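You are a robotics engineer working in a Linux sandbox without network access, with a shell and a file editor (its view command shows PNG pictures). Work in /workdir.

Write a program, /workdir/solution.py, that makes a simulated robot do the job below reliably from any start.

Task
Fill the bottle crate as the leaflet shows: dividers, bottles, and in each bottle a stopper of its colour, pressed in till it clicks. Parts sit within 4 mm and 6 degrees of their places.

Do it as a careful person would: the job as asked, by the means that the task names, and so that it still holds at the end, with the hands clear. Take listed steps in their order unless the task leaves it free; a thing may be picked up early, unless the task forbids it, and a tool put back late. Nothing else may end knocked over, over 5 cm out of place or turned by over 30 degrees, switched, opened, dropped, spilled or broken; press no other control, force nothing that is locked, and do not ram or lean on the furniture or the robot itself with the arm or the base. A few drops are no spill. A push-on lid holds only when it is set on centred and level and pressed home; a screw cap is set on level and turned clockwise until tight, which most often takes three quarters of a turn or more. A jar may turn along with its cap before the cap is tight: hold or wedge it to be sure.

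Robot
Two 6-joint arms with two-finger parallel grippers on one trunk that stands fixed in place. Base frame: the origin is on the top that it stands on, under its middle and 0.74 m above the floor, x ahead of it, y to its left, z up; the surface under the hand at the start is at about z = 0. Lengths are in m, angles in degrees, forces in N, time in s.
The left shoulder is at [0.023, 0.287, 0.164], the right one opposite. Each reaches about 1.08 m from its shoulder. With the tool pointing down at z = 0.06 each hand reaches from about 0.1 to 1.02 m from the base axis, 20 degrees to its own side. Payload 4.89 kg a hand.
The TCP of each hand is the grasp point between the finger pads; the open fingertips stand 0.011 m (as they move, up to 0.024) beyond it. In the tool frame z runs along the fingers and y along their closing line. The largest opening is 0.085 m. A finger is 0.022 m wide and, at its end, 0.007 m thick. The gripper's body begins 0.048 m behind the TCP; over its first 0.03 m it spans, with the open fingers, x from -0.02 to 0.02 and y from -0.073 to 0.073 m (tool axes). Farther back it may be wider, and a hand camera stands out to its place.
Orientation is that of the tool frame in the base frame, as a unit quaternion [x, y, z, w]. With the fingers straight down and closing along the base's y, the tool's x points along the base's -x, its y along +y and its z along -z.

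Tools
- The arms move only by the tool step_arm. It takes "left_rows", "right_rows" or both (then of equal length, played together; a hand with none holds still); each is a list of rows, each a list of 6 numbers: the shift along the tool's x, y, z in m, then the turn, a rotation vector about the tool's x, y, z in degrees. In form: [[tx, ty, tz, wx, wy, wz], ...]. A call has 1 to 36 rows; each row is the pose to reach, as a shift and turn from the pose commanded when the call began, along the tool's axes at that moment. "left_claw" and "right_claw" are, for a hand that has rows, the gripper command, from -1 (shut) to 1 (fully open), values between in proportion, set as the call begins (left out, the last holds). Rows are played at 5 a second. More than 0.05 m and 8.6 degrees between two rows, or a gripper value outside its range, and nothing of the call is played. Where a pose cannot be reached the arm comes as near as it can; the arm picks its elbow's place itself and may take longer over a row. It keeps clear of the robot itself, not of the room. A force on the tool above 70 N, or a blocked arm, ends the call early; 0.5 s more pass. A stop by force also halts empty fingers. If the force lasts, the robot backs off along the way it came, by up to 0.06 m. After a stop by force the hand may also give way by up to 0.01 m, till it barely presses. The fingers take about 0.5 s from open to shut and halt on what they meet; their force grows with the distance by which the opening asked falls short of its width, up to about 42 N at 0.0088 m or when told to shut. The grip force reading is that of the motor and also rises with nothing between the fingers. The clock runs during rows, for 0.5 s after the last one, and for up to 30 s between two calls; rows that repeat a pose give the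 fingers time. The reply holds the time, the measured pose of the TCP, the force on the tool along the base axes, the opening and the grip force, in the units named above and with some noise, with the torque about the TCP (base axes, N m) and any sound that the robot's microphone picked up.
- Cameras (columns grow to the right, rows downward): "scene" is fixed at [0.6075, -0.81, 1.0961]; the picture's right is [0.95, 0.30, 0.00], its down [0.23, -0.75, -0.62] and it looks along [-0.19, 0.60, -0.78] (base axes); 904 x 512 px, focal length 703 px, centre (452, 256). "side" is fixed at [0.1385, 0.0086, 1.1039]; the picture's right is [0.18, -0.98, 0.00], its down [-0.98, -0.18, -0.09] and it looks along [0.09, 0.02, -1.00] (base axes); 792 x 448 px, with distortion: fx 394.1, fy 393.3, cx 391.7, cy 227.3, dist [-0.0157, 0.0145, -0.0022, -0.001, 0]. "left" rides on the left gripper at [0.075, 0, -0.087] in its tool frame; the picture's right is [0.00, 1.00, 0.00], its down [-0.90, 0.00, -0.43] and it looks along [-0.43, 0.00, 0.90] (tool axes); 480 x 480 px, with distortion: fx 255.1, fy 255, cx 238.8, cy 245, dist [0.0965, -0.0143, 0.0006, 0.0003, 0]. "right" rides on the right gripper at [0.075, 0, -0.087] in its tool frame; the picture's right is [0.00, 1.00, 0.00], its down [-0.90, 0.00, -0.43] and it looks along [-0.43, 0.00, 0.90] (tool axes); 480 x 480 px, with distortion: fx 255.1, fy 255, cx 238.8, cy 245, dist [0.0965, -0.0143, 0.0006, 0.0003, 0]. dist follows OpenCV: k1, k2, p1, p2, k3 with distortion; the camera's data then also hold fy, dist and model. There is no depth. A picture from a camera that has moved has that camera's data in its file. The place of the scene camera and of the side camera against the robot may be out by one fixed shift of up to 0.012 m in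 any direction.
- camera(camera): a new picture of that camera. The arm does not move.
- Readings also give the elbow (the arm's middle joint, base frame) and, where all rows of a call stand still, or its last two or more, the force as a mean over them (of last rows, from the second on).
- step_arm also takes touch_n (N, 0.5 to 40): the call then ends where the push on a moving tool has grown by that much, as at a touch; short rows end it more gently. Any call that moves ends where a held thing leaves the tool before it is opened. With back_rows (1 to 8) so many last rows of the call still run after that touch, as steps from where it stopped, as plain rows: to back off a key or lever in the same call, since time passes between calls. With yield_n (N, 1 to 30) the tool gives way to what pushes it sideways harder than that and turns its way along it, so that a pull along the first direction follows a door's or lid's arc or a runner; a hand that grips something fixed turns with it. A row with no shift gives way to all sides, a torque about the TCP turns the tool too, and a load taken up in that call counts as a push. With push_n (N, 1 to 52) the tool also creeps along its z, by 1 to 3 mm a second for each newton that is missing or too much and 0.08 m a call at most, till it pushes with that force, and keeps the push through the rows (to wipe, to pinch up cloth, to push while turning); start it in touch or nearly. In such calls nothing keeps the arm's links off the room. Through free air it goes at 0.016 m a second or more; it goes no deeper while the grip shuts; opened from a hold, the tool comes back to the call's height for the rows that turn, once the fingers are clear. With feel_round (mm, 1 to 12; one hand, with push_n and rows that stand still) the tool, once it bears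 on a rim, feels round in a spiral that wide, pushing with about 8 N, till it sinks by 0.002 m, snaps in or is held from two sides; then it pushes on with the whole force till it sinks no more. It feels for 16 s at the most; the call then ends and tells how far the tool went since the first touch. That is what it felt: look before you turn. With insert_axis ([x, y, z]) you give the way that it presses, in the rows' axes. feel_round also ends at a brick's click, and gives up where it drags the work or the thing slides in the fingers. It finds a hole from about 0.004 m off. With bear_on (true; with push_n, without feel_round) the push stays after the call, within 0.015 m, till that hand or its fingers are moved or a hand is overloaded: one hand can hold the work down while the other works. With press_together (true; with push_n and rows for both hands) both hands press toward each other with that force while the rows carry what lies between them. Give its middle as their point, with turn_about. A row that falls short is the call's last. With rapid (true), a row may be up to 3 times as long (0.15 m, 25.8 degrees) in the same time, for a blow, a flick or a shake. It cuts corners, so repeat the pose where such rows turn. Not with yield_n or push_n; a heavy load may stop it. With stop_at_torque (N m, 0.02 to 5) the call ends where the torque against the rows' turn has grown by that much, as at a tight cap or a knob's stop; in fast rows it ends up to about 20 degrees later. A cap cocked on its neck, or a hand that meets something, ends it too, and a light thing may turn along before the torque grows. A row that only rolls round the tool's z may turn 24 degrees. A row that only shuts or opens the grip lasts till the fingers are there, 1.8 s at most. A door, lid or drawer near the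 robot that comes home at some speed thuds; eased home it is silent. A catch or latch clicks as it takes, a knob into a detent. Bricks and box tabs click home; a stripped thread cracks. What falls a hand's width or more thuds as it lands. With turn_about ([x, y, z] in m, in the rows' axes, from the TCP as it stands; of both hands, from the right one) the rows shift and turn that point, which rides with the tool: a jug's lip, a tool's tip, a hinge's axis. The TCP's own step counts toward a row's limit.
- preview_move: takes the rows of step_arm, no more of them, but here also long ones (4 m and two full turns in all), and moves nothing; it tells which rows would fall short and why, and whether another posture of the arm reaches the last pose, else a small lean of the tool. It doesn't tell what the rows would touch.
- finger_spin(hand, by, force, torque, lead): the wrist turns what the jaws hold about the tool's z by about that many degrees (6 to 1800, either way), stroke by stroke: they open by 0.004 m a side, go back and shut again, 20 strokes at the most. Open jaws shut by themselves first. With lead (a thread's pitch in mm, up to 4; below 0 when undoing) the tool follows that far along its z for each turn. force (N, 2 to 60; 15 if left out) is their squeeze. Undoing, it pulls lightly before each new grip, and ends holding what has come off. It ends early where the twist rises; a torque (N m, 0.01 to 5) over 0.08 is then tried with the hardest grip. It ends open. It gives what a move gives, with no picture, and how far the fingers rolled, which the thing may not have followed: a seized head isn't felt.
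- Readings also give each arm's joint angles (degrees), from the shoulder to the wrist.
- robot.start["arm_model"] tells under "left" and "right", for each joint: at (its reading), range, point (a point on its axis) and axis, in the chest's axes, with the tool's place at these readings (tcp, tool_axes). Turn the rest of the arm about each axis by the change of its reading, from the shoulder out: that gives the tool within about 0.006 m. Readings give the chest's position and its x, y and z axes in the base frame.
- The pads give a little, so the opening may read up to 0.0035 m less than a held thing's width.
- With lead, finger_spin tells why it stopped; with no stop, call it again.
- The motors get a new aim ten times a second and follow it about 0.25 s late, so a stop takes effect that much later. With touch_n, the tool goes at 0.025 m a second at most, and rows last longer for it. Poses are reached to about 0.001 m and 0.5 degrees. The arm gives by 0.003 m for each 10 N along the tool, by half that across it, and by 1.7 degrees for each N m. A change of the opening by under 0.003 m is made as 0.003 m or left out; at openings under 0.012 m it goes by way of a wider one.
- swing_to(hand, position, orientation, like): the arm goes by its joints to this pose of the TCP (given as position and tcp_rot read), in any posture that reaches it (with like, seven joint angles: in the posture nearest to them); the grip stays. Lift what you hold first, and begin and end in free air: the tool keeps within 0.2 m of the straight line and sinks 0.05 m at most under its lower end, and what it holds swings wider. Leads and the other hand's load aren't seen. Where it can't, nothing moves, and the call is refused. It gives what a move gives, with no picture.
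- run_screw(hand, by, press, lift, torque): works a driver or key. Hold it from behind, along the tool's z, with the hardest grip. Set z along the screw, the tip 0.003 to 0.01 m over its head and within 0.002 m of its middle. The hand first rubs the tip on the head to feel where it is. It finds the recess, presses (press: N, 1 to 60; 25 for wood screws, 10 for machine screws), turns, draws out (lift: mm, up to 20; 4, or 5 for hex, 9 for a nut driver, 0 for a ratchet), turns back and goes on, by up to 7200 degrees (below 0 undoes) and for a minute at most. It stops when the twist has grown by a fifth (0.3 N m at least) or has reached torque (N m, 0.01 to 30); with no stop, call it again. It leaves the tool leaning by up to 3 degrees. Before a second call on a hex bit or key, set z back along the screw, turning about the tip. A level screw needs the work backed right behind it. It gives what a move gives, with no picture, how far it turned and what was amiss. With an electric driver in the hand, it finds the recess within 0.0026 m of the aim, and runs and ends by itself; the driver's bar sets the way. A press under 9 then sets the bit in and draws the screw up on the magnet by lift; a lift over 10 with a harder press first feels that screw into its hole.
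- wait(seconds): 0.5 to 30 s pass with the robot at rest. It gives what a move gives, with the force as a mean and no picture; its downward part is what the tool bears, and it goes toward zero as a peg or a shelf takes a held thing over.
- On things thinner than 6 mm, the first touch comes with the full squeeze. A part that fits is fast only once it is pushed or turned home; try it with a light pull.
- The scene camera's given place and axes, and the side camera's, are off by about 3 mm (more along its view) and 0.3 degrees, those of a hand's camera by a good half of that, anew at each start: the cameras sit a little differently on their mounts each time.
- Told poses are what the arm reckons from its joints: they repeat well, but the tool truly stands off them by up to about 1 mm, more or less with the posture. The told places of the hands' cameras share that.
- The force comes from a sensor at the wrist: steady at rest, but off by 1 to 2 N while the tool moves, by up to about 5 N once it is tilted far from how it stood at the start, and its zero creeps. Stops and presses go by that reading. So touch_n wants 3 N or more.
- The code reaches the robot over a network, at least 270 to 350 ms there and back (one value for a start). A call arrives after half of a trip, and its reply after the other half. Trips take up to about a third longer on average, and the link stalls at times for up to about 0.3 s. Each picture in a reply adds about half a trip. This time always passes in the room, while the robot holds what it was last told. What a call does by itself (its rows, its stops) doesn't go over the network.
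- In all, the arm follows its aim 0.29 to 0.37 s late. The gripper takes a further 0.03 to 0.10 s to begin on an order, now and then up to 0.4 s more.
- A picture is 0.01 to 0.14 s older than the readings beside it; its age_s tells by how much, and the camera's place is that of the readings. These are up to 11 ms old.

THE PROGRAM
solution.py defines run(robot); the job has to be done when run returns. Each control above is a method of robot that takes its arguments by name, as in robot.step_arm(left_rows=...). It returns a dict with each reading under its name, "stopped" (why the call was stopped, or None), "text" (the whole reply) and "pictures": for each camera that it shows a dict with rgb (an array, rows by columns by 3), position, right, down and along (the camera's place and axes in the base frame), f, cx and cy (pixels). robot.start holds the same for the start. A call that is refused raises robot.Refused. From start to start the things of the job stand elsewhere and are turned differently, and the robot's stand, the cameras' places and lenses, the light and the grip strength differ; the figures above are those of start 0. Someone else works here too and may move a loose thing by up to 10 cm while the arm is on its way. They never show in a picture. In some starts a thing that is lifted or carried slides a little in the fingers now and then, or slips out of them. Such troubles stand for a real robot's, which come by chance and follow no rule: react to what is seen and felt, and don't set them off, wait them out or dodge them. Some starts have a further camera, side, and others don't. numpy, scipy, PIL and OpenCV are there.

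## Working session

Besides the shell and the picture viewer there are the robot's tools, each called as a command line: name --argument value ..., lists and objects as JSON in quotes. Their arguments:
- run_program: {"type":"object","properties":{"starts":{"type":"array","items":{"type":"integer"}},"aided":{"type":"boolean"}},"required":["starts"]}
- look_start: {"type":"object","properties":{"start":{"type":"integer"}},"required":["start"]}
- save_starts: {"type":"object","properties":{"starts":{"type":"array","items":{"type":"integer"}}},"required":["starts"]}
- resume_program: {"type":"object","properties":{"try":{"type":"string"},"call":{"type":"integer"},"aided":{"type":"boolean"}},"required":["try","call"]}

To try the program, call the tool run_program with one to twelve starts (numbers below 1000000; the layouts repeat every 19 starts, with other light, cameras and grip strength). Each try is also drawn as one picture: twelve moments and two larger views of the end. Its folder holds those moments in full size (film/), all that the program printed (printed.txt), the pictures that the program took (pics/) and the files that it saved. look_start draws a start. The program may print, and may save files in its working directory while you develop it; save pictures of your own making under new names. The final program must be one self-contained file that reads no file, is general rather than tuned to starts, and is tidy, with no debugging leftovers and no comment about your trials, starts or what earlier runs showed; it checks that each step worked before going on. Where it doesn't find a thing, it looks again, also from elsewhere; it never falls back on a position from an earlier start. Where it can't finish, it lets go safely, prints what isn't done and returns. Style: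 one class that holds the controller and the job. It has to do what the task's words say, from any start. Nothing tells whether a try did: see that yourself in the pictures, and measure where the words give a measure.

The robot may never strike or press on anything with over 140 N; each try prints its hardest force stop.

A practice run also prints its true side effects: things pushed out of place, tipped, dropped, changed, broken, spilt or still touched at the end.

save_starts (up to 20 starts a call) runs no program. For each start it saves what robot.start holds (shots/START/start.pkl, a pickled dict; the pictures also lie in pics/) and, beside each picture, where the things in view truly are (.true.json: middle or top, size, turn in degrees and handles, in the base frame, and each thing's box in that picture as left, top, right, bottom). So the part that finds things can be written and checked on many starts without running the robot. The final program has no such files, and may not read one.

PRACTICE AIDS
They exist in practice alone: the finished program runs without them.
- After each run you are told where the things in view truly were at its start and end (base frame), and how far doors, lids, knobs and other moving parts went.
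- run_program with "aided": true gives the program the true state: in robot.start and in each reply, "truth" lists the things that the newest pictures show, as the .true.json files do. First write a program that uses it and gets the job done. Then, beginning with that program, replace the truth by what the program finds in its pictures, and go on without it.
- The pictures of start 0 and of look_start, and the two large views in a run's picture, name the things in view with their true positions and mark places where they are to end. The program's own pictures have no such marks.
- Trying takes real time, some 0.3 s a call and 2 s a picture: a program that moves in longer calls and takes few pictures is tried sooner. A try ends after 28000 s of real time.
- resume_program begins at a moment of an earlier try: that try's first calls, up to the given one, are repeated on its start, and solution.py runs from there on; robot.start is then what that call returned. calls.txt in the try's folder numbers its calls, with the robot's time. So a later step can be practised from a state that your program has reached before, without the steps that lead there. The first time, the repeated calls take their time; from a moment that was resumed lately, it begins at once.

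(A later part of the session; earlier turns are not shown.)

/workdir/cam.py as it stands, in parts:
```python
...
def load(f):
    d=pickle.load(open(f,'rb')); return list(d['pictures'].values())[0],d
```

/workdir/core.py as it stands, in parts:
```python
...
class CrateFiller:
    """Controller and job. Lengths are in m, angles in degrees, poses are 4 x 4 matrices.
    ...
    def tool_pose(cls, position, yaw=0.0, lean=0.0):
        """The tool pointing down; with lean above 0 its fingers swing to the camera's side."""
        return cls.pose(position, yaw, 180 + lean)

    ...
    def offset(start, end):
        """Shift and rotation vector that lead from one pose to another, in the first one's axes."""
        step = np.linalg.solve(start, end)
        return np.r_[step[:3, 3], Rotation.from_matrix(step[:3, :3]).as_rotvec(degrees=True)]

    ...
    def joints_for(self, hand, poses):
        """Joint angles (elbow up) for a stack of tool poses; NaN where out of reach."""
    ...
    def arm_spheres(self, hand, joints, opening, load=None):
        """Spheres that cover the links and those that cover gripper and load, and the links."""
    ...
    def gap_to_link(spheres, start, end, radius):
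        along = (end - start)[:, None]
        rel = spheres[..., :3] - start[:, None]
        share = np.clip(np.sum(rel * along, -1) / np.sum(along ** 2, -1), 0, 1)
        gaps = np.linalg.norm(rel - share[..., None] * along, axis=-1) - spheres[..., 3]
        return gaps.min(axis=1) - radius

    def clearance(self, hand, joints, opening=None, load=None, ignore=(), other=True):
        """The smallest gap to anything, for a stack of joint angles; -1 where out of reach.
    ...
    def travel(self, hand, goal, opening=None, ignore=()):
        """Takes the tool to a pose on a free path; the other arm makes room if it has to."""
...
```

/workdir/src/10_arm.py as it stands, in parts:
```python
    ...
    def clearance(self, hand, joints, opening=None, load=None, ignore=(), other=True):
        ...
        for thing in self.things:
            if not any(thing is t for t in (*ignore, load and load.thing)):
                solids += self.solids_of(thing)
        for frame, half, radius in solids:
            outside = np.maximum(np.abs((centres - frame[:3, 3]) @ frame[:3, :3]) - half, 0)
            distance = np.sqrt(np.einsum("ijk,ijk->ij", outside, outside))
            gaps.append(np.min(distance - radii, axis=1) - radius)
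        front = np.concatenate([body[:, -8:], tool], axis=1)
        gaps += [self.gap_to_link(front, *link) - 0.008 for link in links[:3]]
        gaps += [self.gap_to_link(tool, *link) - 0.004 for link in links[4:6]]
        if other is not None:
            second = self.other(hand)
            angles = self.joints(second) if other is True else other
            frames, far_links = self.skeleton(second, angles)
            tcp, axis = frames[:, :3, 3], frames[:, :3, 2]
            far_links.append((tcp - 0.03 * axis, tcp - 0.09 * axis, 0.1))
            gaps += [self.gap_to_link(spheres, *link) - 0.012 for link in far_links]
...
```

```bash
cd /workdir; for d in $(ls -d runs/* | tail -3); do echo $d; cut -c1-250 $d/printed.txt; done
```

```text
runs/005_start0
slotted divider [ 0.569 -0.204] right [ 4. 19. 95. 96. 79. 31.] err [ 0.4 -0.2 -0.1 -0.1  0.2  0.1] cpu 0.0
slotted divider [ 0.543 -0.254] right [  4.   7. 113. 120.  90.  32.] err [ 0.5 -0.5 -0.2 -0.2  0.2  0.2] cpu 0.0
cream liqueur bottle [0.354 0.149] left [ 23. -13. 121. 108.  90.   8.] err [ 0.3 -0.3 -0.3 -0.  -0.1  0.2] cpu 0.0
cream liqueur bottle [0.482 0.242] left [  6.  -4. 114. 109.  90.   6.] err [-0.5 -0.3 -0.4 -0.2  0.   0. ] cpu 0.0
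red liqueur bottle [0.185 0.103] left [ 45. -23. 128. 104.  90.  15.] err [ 0.1 -0.4  0.   0.   0.   0. ] cpu 0.0
red liqueur bottle [ 0.518 -0.087] left [ 37.  26.  77. 103.  90.  22.] err [ 0.   0.1  0.6 -0.1  0.  -0.2] cpu 0.4
green liqueur bottle [0.096 0.117] left [ 51. -19. 123.  85.  83.  20.] err [-0.3 -0.2 -0.   0.  -0.2  0.1] cpu 0.0
green liqueur bottle [0.196 0.394] left [-11. -62. 141.  84. 110.  78.] err [ 0.2 -0.1 -0.5  0.1 -0.1 -0. ] cpu 0.0
cream stopper [ 0.161 -0.057] right [ 54.  -6. 137. 130.  90.  38.] err [ 0.1 -0.4 -0.6 -0.1  0.2 -0.1] cpu 0.0
cream stopper [ 0.157 -0.165] right [ 40. -28. 150. 122.  90.  40.] err [ 0.6 -0.5 -0.7 -0.2 -0.1  0.1] cpu 0.0
red stopper [ 0.362 -0.148] right [ 23.  -2. 133. 131.  90. 113.] err [-0.4 -0.7 -0.4 -0.   0.2  0. ] cpu 0.0
red stopper [ 0.28  -0.414] right [-36. -43. 154. 111.  90. 114.] err [-0.2 -0.2  0.1 -0.1 -0.1 -0.1] cpu 0.0
green stopper [ 0.434 -0.353] right [-11.  -6. 136. 130.  90. 109.] err [ 0.  -0.7 -0.2  0.1  0.2 -0. ] cpu 0.0
green stopper [ 0.136 -0.108] right [ 52. -16. 144. 128.  90. 112.] err [ 0.2 -0.3 -0.5 -0.1  0.1  0. ] cpu 0.1
bottle crate [ 0.36 -0.01] right [ 38.   5. 111. 117.  90.  98.] err [-0.2 -0.7 -0.2 -0.   0.2 -0.1] cpu 0.0
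done 91.1
runs/005_start3
slotted divider [ 0.415 -0.205] right [ 12.  -6. 126. 120.  90.   3.] err [-0.1  0.1 -0.5  0.  -0.1 -0.2] cpu 0.0
slotted divider [ 0.424 -0.261] right [  4.  -9. 129. 119.  90.  -5.] err [ 0.3 -0.2  0.1  0.  -0.1 -0.2] cpu 0.0
cream liqueur bottle [0.332 0.193] left [ 18. -21. 126. 106.  90.  18.] err [-0.4  0.3  0.4 -0.   0.  -0.1] cpu 0.0
cream liqueur bottle [0.398 0.319] left [ -6. -21. 126. 105.  90.   9.] err [-0.3 -0.1  0.6  0.4  0.2 -0.1] cpu 0.0
red liqueur bottle [ 0.188 -0.002] left [ 56.  -7. 116. 109.  90.  10.] err [ 0.3 -0.1  0.2 -0.2  0.1  0.2] cpu 0.0
red liqueur bottle [0.5   0.101] left [ 22.   8. 101. 109.  90.   7.] err [-0.8 -0.1 -0.3 -0.1  0.   0.1] cpu 0.0
green liqueur bottle [0.218 0.11 ] left [ 40. -22. 127. 105.  90.  10.] err [ 0.4  0.2  0.4  0.1 -0.  -0.1] cpu 0.0
green liqueur bottle [0.207 0.3  ] left [ -6. -56. 138.  82.  90.  10.] err [ 0.1 -0.5  0.5  0.1 -0.1 -0.2] cpu 0.0
cream stopper [ 0.337 -0.333] right [-10. -23. 148. 125.  90. -10.] err [-0.2  0.3 -0.3  0.1  0.  -0.1] cpu 0.0
cream stopper [ 0.385 -0.478] right [-34. -14. 143. 129.  90. -19.] err [-0.1  0.2  0.4 -0.1 -0.2  0.2] cpu 0.0
red stopper [ 0.342 -0.185] right [ 18.  -8. 138. 130.  90.  63.] err [ 0.1  0.3  0.1 -0.   0.  -0.1] cpu 0.1
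red stopper [ 0.155 -0.069] right [ 60. -10. 149. 156. 100.  29.] err [0.2 0.5 0.4 0.1 0.  0.1] cpu 0.3
FAIL green stopper [ 0.2   -0.388] right the right arm did not get where it was sent: None [ -9. -43. 152.  98. 104. 128.] [[-18. -42. 153.  97. 105. 134.]] [ -6. -56. 138.  82.  90.  10.] chest axes: [[1.0, 0.0, 0.0], [0.0, 1.0, 0.0], [0.0, 0.0, 1.0
green stopper [ 0.483 -0.109] right [ 22.  14. 115. 129.  90. 172.] err [ 0.   0.4  0.9  0.  -0.1  0.1] cpu 0.1
bottle crate [ 0.36 -0.01] right [ 39.   6. 111. 116.  90. 158.] err [ 0.3  0.3  1.2 -0.2 -0.3 -0.1] cpu 0.0
done 80.9
runs/005_start5
first left no free path for the left arm
slotted divider [ 0.486 -0.009] right [26. 24. 89. 96. 78. 35.] err [-0.4 -0.3 -0.  -0.1 -0.1  0.1] cpu 0.0
slotted divider [ 0.476 -0.064] right [ 26.  12. 107. 119.  90.  37.] err [-0.3 -0.1 -0.5 -0.1  0.   0. ] cpu 0.0
cream liqueur bottle [0.364 0.39 ] left [-20. -29. 131. 101.  90.  -5.] err [-0.1 -0.2  0.4 -0.1  0.2 -0.1] cpu 0.0
cream liqueur bottle [0.354 0.579] left [-52. -24. 128. 104.  90.  -7.] err [-0.4  0.1 -0.3 -0.   0.1 -0. ] cpu 0.0
red liqueur bottle [0.505 0.426] left [-18.  -6. 115. 109.  90.  -3.] err [-0.  -0.7  0.6 -0.2  0.1 -0.1] cpu 0.0
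red liqueur bottle [0.207 0.612] left [-86. -44. 136.  93.  90.   4.] err [ 0.4  0.1  0.1  0.2 -0.3  0.2] cpu 0.0
green liqueur bottle [0.327 0.483] left [-42. -36. 133.  97.  90.   3.] err [ 0.4 -0.4 -0.1 -0.   0.1 -0. ] cpu 0.0
green liqueur bottle [0.446 0.547] left [-37. -12. 120. 108.  90.  -7.] err [-0.6 -0.4  0.5 -0.3  0.2  0.1] cpu 0.0
cream stopper [ 0.196 -0.125] right [ 41. -15. 143. 128.  90.  41.] err [-0.1 -0.3 -0.   0.   0.1  0.1] cpu 0.0
red stopper [ 0.483 -0.167] right [ 15.  10. 120. 130.  90.  45.] err [ 0.1 -0.  -0.4 -0.2  0.1 -0.1] cpu 0.0
red stopper [0.236 0.202] right [ 62.  28.  94. 122.  90.  47.] err [-0.4  0.4 -0.1 -0.   0.1  0.1] cpu 0.3
green stopper [0.484 0.121] right [ 41.  33.  86. 119.  90.  40.] err [-0.1 -0.1 -0.5 -0.2  0.1 -0.1] cpu 0.1
green stopper [0.35  0.041] right [ 44.  16. 112. 128.  90. -46.] err [-0.5 -0.1  0.3  0.1 -0.1 -0. ] cpu 0.0
bottle crate [0.36 0.19] right [ 52.  28.  82. 109.  90. -38.] err [-0.4 -0.1 -0.  -0.   0.  -0. ] cpu 0.0
cream stopper [0.144 0.158] right [ 68.  21. 105. 126.  90. -22.] err [-0.1  0.4  0.3  0.1 -0.1 -0. ] cpu 0.0
done 81.0
```

```bash
cd /workdir
cat > src/dev_probe.py <<'EOF'

import pickle
def run(robot):
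    c=CrateFiller(robot); c.walls=np.array([0.79,0.64])
    out=[]
    rng=np.random.default_rng(1)
    h='right'
    c.travel(h,c.tool_pose([0.42,-0.35,0.3],0))
    for i in range(150):
        z=rng.choice([0.04,0.09,0.15,0.22,0.32]); yaw=rng.uniform(-140,140); lean=rng.choice([0,0,0,-25,25]); 
        kind=i%5
        if kind<3: a=np.array([0.42,-0.35,z]); b=np.array([0.10,-0.35,z])
        elif kind==3: a=np.array([0.3,-0.1,z]); b=np.array([0.0,-0.0,z]); yaw=yaw*0.7+45
        else: a=np.array([0.36,0.15,min(z,0.22)]); b=np.array([0.05,0.28,min(z,0.22)]); yaw=yaw*0.7+45
        poses=[c.tool_pose(a+(b-a)*t,yaw,lean) for t in np.linspace(0,1,36)]
        try: r=robot.preview_move(right_rows=[c.offset(c.aim[h],p).tolist() for p in poses])
        except robot.Refused as e: r=dict(text='refused '+str(e))
        out.append(dict(kind=kind,poses=poses,text=r['text'],z=z,yaw=yaw,lean=lean))
    pickle.dump(dict(out=out,state=c.state,start=robot.start),open('probe.pkl','wb'))
EOF
./mk probe
```

```text
(no output)
```

run_program --starts '[0]'

```text
start 0: the program ran to its end; ended at 64 s after 151 calls; force stops 0; side effects: none; picture: runs/006_start0/film.png
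truly, at the start (base frame, m): slotted divider middle [0.569, -0.204, 0.044], turned -28.0 degrees; slotted divider middle [0.543, -0.254, 0.044], turned -28.0 degrees; cream liqueur bottle middle [0.354, 0.149, 0.075], turned -31.0 degrees; cream liqueur bottle middle [0.482, 0.242, 0.075], turned -45.0 degrees; red liqueur bottle middle [0.185, 0.103, 0.075], turned 0.0 degrees; red liqueur bottle middle [0.518, -0.087, 0.075], turned 8.0 degrees; green liqueur bottle middle [0.096, 0.117, 0.075], turned 156.0 degrees; green liqueur bottle middle [0.196, 0.394, 0.075], turned 75.0 degrees; cream stopper middle [0.161, -0.057, 0.015], turned 79.0 degrees; cream stopper middle [0.157, -0.165, 0.015], turned -65.0 degrees; red stopper middle [0.362, -0.148, 0.015], turned -15.0 degrees; red stopper middle [0.28, -0.414, 0.013], turned 177.0 degrees; green stopper middle [0.434, -0.353, 0.015], turned -148.0 degrees; green stopper middle [0.136, -0.108, 0.015], turned -95.0 degrees; divider rack middle [0.556, -0.229, 0.013], turned -28.0 degrees; leaflet middle [0.674, 0.11, 0.133], turned -90.0 degrees
truly, at the end (base frame, m): slotted divider middle [0.569, -0.204, 0.044], turned -28.0 degrees; slotted divider middle [0.543, -0.254, 0.044], turned -28.0 degrees; cream liqueur bottle middle [0.354, 0.149, 0.075], turned -31.0 degrees; cream liqueur bottle middle [0.482, 0.242, 0.075], turned -45.0 degrees; red liqueur bottle middle [0.185, 0.103, 0.075], turned 0.0 degrees; red liqueur bottle middle [0.518, -0.087, 0.075], turned 8.0 degrees; green liqueur bottle middle [0.096, 0.117, 0.075], turned 156.0 degrees; green liqueur bottle middle [0.196, 0.394, 0.075], turned 75.0 degrees; cream stopper middle [0.161, -0.057, 0.015], turned 79.0 degrees; cream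 stopper middle [0.157, -0.165, 0.015], turned -65.0 degrees; red stopper middle [0.362, -0.148, 0.015], turned -15.0 degrees; red stopper middle [0.28, -0.414, 0.013], turned 177.0 degrees; green stopper middle [0.434, -0.353, 0.015], turned -148.0 degrees; green stopper middle [0.136, -0.108, 0.015], turned -95.0 degrees; leaflet middle [0.674, 0.11, 0.133], turned -90.0 degrees; stopper block middle [0.317, -0.297, 0.01], turned -83.0 degrees
```

```bash
cd /workdir; python3 - <<'EOF'
import pickle,glob
d=pickle.load(open(sorted(glob.glob('runs/*/probe.pkl'))[-1],'rb'))
for o in d['out'][:10]: print(o['kind'],o['z'],round(o['yaw']),o['lean'],o['text'][:600]); print()
EOF
```

```text
0 0.15 126 0 right hand would fall short: row 24, 25, 26, 27, 28, 29, 30, 31, 32, 33, 34, 35, 36 (row 24: the arm would meet the robot's body; short by 0.012 m and 0.0 degrees; no clear posture reaches the last pose from here)

1 0.04 126 0 right hand would fall short: row 16, 17, 18, 19, 20, 21, 22, 23, 24, 25, 26, 27, 28, 29, 30, 31, 32, 33, 34, 35, 36 (row 16: the arm would meet the robot's body; short by 0.006 m and 0.0 degrees; no clear posture reaches the last pose from here)

2 0.09 -21 0 right hand would fall short: row 18, 19, 20, 21, 22, 23, 24, 25, 26, 27, 28, 29, 30, 31, 32, 33, 34, 35, 36 (row 18: the arm would meet the robot's body; short by 0.008 m and 0.0 degrees; no clear posture reaches the last pose from here)

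3 0.09 27 25 right hand would fall short: row 29, 30, 31, 32, 33, 34, 35, 36 (row 29: the arm would meet the robot's body; short by 0.007 m and 0.0 degrees; no clear posture reaches the last pose from here; it does with the tool turned by [-27.0, 10.0, 9.0] degrees about the base axes)

4 0.22 -48 0 right hand would fall short: row 24, 25, 26, 27, 28, 29, 30, 31, 32, 33, 34, 35, 36 (row 24: the arm would meet the other arm; short by 0.012 m and 0.0 degrees; no clear posture reaches the last pose from here)

0 0.32 11 -25 right hand would fall short: row 14, 15, 16, 17, 18, 19, 20, 21, 22, 23, 24, 25, 26, 27, 28, 29, 30, 31, 32, 33, 34, 35, 36 (row 14: the arm would meet the robot's body; short by 0.012 m and 0.0 degrees; no clear posture reaches the last pose from here; it does with the tool turned by [-13.0, -3.0, -6.0] degrees about the base axes)

1 0.32 81 0 right hand would fall short: row 27, 28, 29, 30, 31, 32, 33, 34, 35, 36 (row 27: the arm would meet the robot's body; short by 0.006 m and 0.0 degrees; no clear posture reaches the last pose from here; it does with the tool turned by [-15.0, 2.0, 0.0] degrees about the base axes)

2 0.04 -13 0 right hand would fall short: row 16, 17, 18, 19, 20, 21, 22, 23, 24, 25, 26, 27, 28, 29, 30, 31, 32, 33, 34, 35, 36 (row 16: the arm would meet the robot's body; short by 0.006 m and 0.0 degrees; no clear posture reaches the last pose from here)

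3 0.32 26 0 every row is in reach

4 0.32 -2 0 right hand would fall short: row 24, 25, 26, 27, 28, 29, 30, 31, 32, 33, 34, 35, 36 (row 24: the arm would meet the other arm; short by 0.012 m and 0.0 degrees; no clear posture reaches the last pose from here)
```

```bash
cd /workdir; cat > anaprobe.py <<'EOF'
import pickle,glob,re,numpy as np
from types import SimpleNamespace
from core import CrateFiller
d=pickle.load(open(sorted(glob.glob('runs/*/probe.pkl'))[-1],'rb'))
c=CrateFiller(SimpleNamespace(start=d['start'])); c.state=d['state']; c.walls=np.array([9,9])
R=[]
for o in d['out']:
    m=re.search(r'\(row (\d+): ([^;]*);',o['text'])
    q=c.joints_for('right',o['poses']); cl=c.clearance('right',q)
    if not m: R.append((o['kind'],o['z'],round(o['yaw']),o['lean'],'ok',round(cl.min(),3))); continue
    i=int(m.group(1))-1
    body,tool,links=c.arm_spheres('right',q[i],0.085) if not np.isnan(q[i,0]) else (None,None,None)
    if body is None: R.append((o['kind'],o['z'],round(o['yaw']),o['lean'],m.group(2)[-14:],'nan',i)); continue
    g=[round(float(c.gap_to_link(tool,*l)[0]),3) for l in links[:3]]+[round(float(c.gap_to_link(body[:,-8:],*l)[0]),3) for l in links[:3]]
    p=o['poses'][i][:2,3]-c.foot['right'][:2]
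    R.append((o['kind'] if o['kind']>2 else 0,o['z'],round(o['yaw']),o['lean'],m.group(2)[-10:],round(float(cl[i]),3),'r',round(float(np.hypot(*p)),3),np.round(q[i]).astype(int).tolist(),g if o['kind']<3 else o['poses'][i][:2,3].round(2)))
for r in sorted(R,key=lambda r:(r[0],r[3],r[1],r[2])):
    if r[0] in(0,) and r[3]!=0 and abs(r[2])>60: continue
    print(*r)
EOF
python3 anaprobe.py | awk 'NR%3!=0'
```

```text
0 0.04 54 -25 bot's body 0.007 r 0.322 [-35, -16, 159, 144, 65, -89] [0.15, 0.095, 0.108, 0.073, 0.024, 0.015]
0 0.15 -19 -25 bot's body 0.011 r 0.242 [-14, -62, 157, 120, 92, 4] [0.071, 0.019, 0.027, 0.088, 0.044, 0.031]
0 0.22 -39 -25 bot's body 0.012 r 0.125 [2, -80, 145, 84, 106, 38] [0.021, 0.02, 0.032, 0.107, 0.085, 0.095]
0 0.22 -38 -25 bot's body 0.01 r 0.125 [-4, -83, 144, 82, 104, 31] [0.021, 0.018, 0.031, 0.106, 0.082, 0.091]
0 0.22 33 -25 bot's body -0.001 r 0.286 [-40, -56, 143, 95, 66, -71] [0.119, 0.076, 0.088, 0.175, 0.13, 0.121]
0 0.32 11 -25 bot's body -0.019 r 0.251 [-44, -65, 129, 80, 70, -52] [0.16, 0.123, 0.133, 0.228, 0.19, 0.186]
0 0.04 -120 0 bot's body 0.008 r 0.234 [-18, -29, 159, 130, 90, 102] [0.104, 0.063, 0.07, 0.075, 0.027, 0.016]
0 0.04 -66 0 bot's body 0.008 r 0.234 [-18, -29, 159, 130, 90, 48] [0.09, 0.053, 0.065, 0.075, 0.027, 0.016]
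0 0.04 -32 0 bot's body 0.008 r 0.234 [-18, -29, 159, 130, 90, 14] [0.091, 0.032, 0.039, 0.075, 0.027, 0.016]
0 0.04 -31 0 bot's body 0.008 r 0.234 [-18, -29, 159, 130, 90, 14] [0.091, 0.032, 0.039, 0.075, 0.027, 0.016]
0 0.04 28 0 bot's body 0.008 r 0.234 [-18, -29, 159, 130, 90, -45] [0.064, 0.047, 0.064, 0.075, 0.027, 0.016]
0 0.04 31 0 bot's body 0.008 r 0.234 [-18, -29, 159, 130, 90, -49] [0.064, 0.05, 0.068, 0.075, 0.027, 0.016]
0 0.04 86 0 bot's body 0.008 r 0.234 [-18, -29, 159, 130, 90, -104] [0.092, 0.063, 0.071, 0.075, 0.027, 0.016]
0 0.04 108 0 bot's body 0.008 r 0.234 [-18, -29, 159, 130, 90, -125] [0.089, 0.071, 0.081, 0.075, 0.027, 0.016]
0 0.09 -117 0 bot's body 0.015 r 0.208 [-20, -48, 155, 107, 90, 97] [0.079, 0.023, 0.03, 0.101, 0.061, 0.047]
0 0.09 -67 0 bot's body -0.015 r 0.19 [-23, -55, 156, 101, 90, 44] [0.046, -0.007, 0.008, 0.087, 0.042, 0.043]
0 0.09 -37 0 bot's body 0.001 r 0.216 [-19, -45, 155, 110, 90, 18] [0.082, 0.009, 0.016, 0.104, 0.064, 0.049]
0 0.09 -21 0 bot's body 0.001 r 0.216 [-19, -45, 155, 110, 90, 2] [0.066, 0.009, 0.016, 0.104, 0.064, 0.049]
0 0.09 1 0 bot's body 0.002 r 0.216 [-19, -45, 155, 110, 90, -20] [0.049, 0.01, 0.019, 0.104, 0.064, 0.049]
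0 0.09 77 0 bot's body 0.015 r 0.208 [-20, -48, 155, 107, 90, -97] [0.073, 0.023, 0.03, 0.101, 0.061, 0.047]
0 0.09 128 0 bot's body 0.001 r 0.19 [-23, -55, 156, 101, 90, -151] [0.048, 0.009, 0.016, 0.087, 0.042, 0.043]
0 0.15 -138 0 bot's body 0.007 r 0.199 [-22, -54, 147, 93, 90, 117] [0.081, 0.016, 0.024, 0.122, 0.086, 0.093]
0 0.15 -117 0 bot's body 0.004 r 0.199 [-22, -54, 147, 93, 90, 95] [0.077, 0.012, 0.019, 0.122, 0.086, 0.093]
0 0.15 -108 0 bot's body 0.004 r 0.199 [-22, -54, 147, 93, 90, 86] [0.069, 0.012, 0.019, 0.122, 0.086, 0.093]
0 0.15 -3 0 bot's body 0.0 r 0.182 [-25, -60, 148, 88, 90, -22] [0.045, 0.008, 0.018, 0.108, 0.069, 0.076]
0 0.15 73 0 bot's body 0.004 r 0.199 [-22, -54, 147, 93, 90, -95] [0.069, 0.012, 0.019, 0.122, 0.086, 0.093]
0 0.15 126 0 bot's body -0.015 r 0.165 [-29, -67, 148, 81, 90, -155] [0.024, -0.007, 0.014, 0.094, 0.051, 0.058]
0 0.15 127 0 bot's body -0.015 r 0.165 [-29, -67, 148, 81, 90, -156] [0.024, -0.007, 0.014, 0.094, 0.051, 0.058]
0 0.15 130 0 bot's body -0.012 r 0.165 [-29, -67, 148, 81, 90, -159] [0.025, -0.004, 0.014, 0.094, 0.051, 0.058]
0 0.15 133 0 bot's body -0.009 r 0.165 [-29, -67, 148, 81, 90, -162] [0.025, -0.001, 0.014, 0.094, 0.051, 0.058]
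0 0.22 -138 0 bot's body 0.007 r 0.174 [-27, -61, 137, 77, 90, 111] [0.093, 0.015, 0.022, 0.148, 0.118, 0.125]
0 0.22 -53 0 bot's body 0.002 r 0.157 [-32, -66, 137, 71, 90, 21] [0.049, 0.01, 0.029, 0.138, 0.105, 0.112]
0 0.22 10 0 bot's body 0.005 r 0.165 [-29, -63, 137, 74, 90, -39] [0.084, 0.013, 0.024, 0.143, 0.111, 0.118]
0 0.22 21 0 bot's body 0.012 r 0.174 [-27, -61, 137, 77, 90, -48] [0.088, 0.02, 0.03, 0.148, 0.118, 0.125]
0 0.22 97 0 bot's body 0.01 r 0.174 [-27, -61, 137, 77, 90, -124] [0.064, 0.018, 0.028, 0.148, 0.118, 0.125]
0 0.22 113 0 bot's body 0.006 r 0.165 [-29, -63, 137, 74, 90, -143] [0.057, 0.014, 0.029, 0.143, 0.111, 0.118]
0 0.32 -114 0 bot's body -0.01 r 0.141 [-42, -65, 121, 57, 90, 72] [0.115, 0.084, 0.075, 0.215, 0.192, 0.186]
0 0.32 -32 0 bot's body -0.01 r 0.141 [-42, -65, 121, 57, 90, -10] [0.107, 0.087, 0.093, 0.215, 0.192, 0.186]
0 0.32 3 0 bot's body -0.01 r 0.141 [-42, -65, 121, 57, 90, -45] [0.119, 0.084, 0.08, 0.215, 0.192, 0.186]
0 0.32 65 0 bot's body -0.01 r 0.141 [-42, -65, 121, 57, 90, -108] [0.115, 0.084, 0.075, 0.215, 0.192, 0.186]
0 0.32 80 0 bot's body -0.01 r 0.141 [-42, -65, 121, 57, 90, -122] [0.11, 0.084, 0.078, 0.215, 0.192, 0.186]
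0 0.32 81 0 bot's body -0.01 r 0.141 [-42, -65, 121, 57, 90, -123] [0.109, 0.084, 0.078, 0.215, 0.192, 0.186]
0 0.04 -44 25 bot's body -0.003 r 0.199 [-31, -23, 154, 106, 85, 12] [0.069, 0.005, 0.013, 0.11, 0.072, 0.057]
0 0.04 -28 25 bot's body -0.004 r 0.182 [-26, -23, 153, 105, 89, 1] [0.064, 0.004, 0.012, 0.11, 0.071, 0.058]
0 0.09 3 25 bot's body -0.005 r 0.149 [-15, -35, 149, 91, 98, -16] [0.034, 0.003, 0.017, 0.097, 0.065, 0.073]
0 0.09 36 25 bot's body 0.008 r 0.141 [-1, -35, 151, 95, 105, -35] [0.027, 0.016, 0.03, 0.093, 0.068, 0.078]
1 0.32 37 25 ok 0.053
3 0.04 3 -25 bot's body -0.023 r 0.386 [77, 8, 142, 157, 114, 72] [ 0.11 -0.04]
3 0.15 127 -25 bot's body -0.023 r 0.424 [66, -14, 140, 139, 68, -58] [0. 0.]
3 0.32 126 -25 bot's body -0.007 r 0.424 [67, -25, 120, 108, 69, -57] [0. 0.]
3 0.04 -13 0 bot's body -0.02 r 0.39 [65, 3, 138, 141, 90, 78] [ 0.09 -0.03]
3 0.04 30 0 bot's body -0.023 r 0.392 [66, 3, 138, 141, 90, 37] [ 0.09 -0.03]
3 0.04 95 0 bot's body -0.023 r 0.39 [65, 3, 138, 141, 90, -30] [ 0.09 -0.03]
3 0.04 131 0 bot's body -0.027 r 0.397 [69, 4, 137, 141, 90, -62] [ 0.07 -0.02]
3 0.09 136 0 bot's body -0.026 r 0.406 [73, -2, 133, 131, 90, -63] [ 0.04 -0.01]
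3 0.15 -16 0 bot's body -0.021 r 0.397 [69, -9, 128, 119, 90, 85] [ 0.07 -0.02]
3 0.15 51 0 bot's body -0.013 r 0.403 [72, -8, 128, 119, 90, 21] [ 0.05 -0.02]
3 0.15 72 0 bot's body -0.018 r 0.4 [70, -9, 128, 119, 90, -2] [ 0.06 -0.02]
3 0.22 24 0 bot's body -0.016 r 0.42 [78, -10, 118, 108, 90, 55] [ 0.01 -0.  ]
3 0.22 71 0 bot's body -0.012 r 0.403 [72, -13, 120, 107, 90, 1] [ 0.05 -0.02]
3 0.22 127 0 bot's body -0.015 r 0.42 [78, -10, 118, 108, 90, -48] [ 0.01 -0.  ]
3 0.32 -27 0 ok -0.023
3 0.32 26 0 ok -0.022
3 0.32 98 0 bot's body -0.013 r 0.413 [76, -14, 106, 92, 90, -22] [ 0.03 -0.01]
3 0.09 116 25 bot's body -0.013 r 0.395 [77, 9, 119, 108, 105, -36] [ 0.08 -0.03]
3 0.15 -2 25 bot's body -0.021 r 0.416 [63, -6, 126, 109, 68, 62] [ 0.02 -0.01]
3 0.32 69 25 bot's body -0.008 r 0.416 [75, 1, 90, 66, 87, 6] [ 0.02 -0.01]
4 0.04 83 -25  other arm -0.006 r 0.67 [71, 31, 111, 167, 85, -11] [0.13 0.25]
4 0.09 59 -25  other arm -0.001 r 0.66 [71, 26, 110, 160, 95, 11] [0.17 0.23]
4 0.15 36 -25  other arm 0.004 r 0.658 [74, 22, 103, 145, 105, 35] [0.17 0.23]
4 0.32 45 -25  other arm -0.02 r 0.662 [74, 17, 99, 138, 102, 27] [0.16 0.24]
4 0.32 75 -25  other arm -0.016 r 0.665 [70, 15, 102, 142, 88, -4] [0.15 0.24]
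4 0.04 9 0  other arm -0.013 r 0.66 [69, 33, 94, 127, 90, 60] [0.17 0.23]
4 0.04 28 0  other arm -0.02 r 0.667 [72, 34, 92, 127, 90, 43] [0.14 0.24]
4 0.15 -20 0  other arm -0.014 r 0.658 [68, 26, 88, 113, 90, 89] [0.17 0.23]
4 0.15 9 0  other arm -0.013 r 0.66 [69, 26, 87, 113, 90, 61] [0.17 0.23]
4 0.22 -24 0  other arm -0.031 r 0.66 [69, 23, 81, 104, 90, 93] [0.17 0.23]
4 0.22 -9 0  other arm -0.032 r 0.66 [69, 23, 81, 104, 90, 79] [0.17 0.23]
4 0.22 137 0  other arm -0.009 r 0.662 [70, 23, 80, 104, 90, -67] [0.16 0.24]
4 0.32 -41 0  other arm -0.03 r 0.66 [69, 23, 81, 104, 90, 110] [0.17 0.23]
4 0.32 -2 0  other arm -0.038 r 0.662 [70, 23, 80, 104, 90, 72] [0.16 0.24]
4 0.32 112 0  other arm -0.006 r 0.662 [70, 23, 80, 104, 90, -42] [0.16 0.24]
4 0.09 -49 25  other arm -0.004 r 0.667 [63, 27, 103, 140, 67, 114] [0.14 0.24]
4 0.09 66 25  other arm -0.0 r 0.662 [69, 43, 66, 84, 88, 3] [0.16 0.24]
4 0.22 -5 25  other arm -0.085 r 0.644 [43, 27, 73, 83, 72, 46] [0.36 0.15]
4 0.32 39 25  other arm -0.046 r 0.644 [49, 35, 59, 70, 86, 8] [0.36 0.15]
4 0.32 136 25  other arm -0.029 r 0.649 [72, 30, 71, 89, 112, -61] [0.22 0.21]
```

```bash
cd /workdir; sed -i 's/self.gap_to_link(front, \*link) - 0.008/self.gap_to_link(front, *link) - 0.02/' src/10_arm.py; sed -i 's/^def run(robot):/LOG=open("log.txt","w")\ndef print(*a): LOG.write(" ".join(map(str,a))+"\\n"); LOG.flush()\ndef run(robot):/' src/dev_collect.py; ./mk collect
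```

```text
(no output)
```

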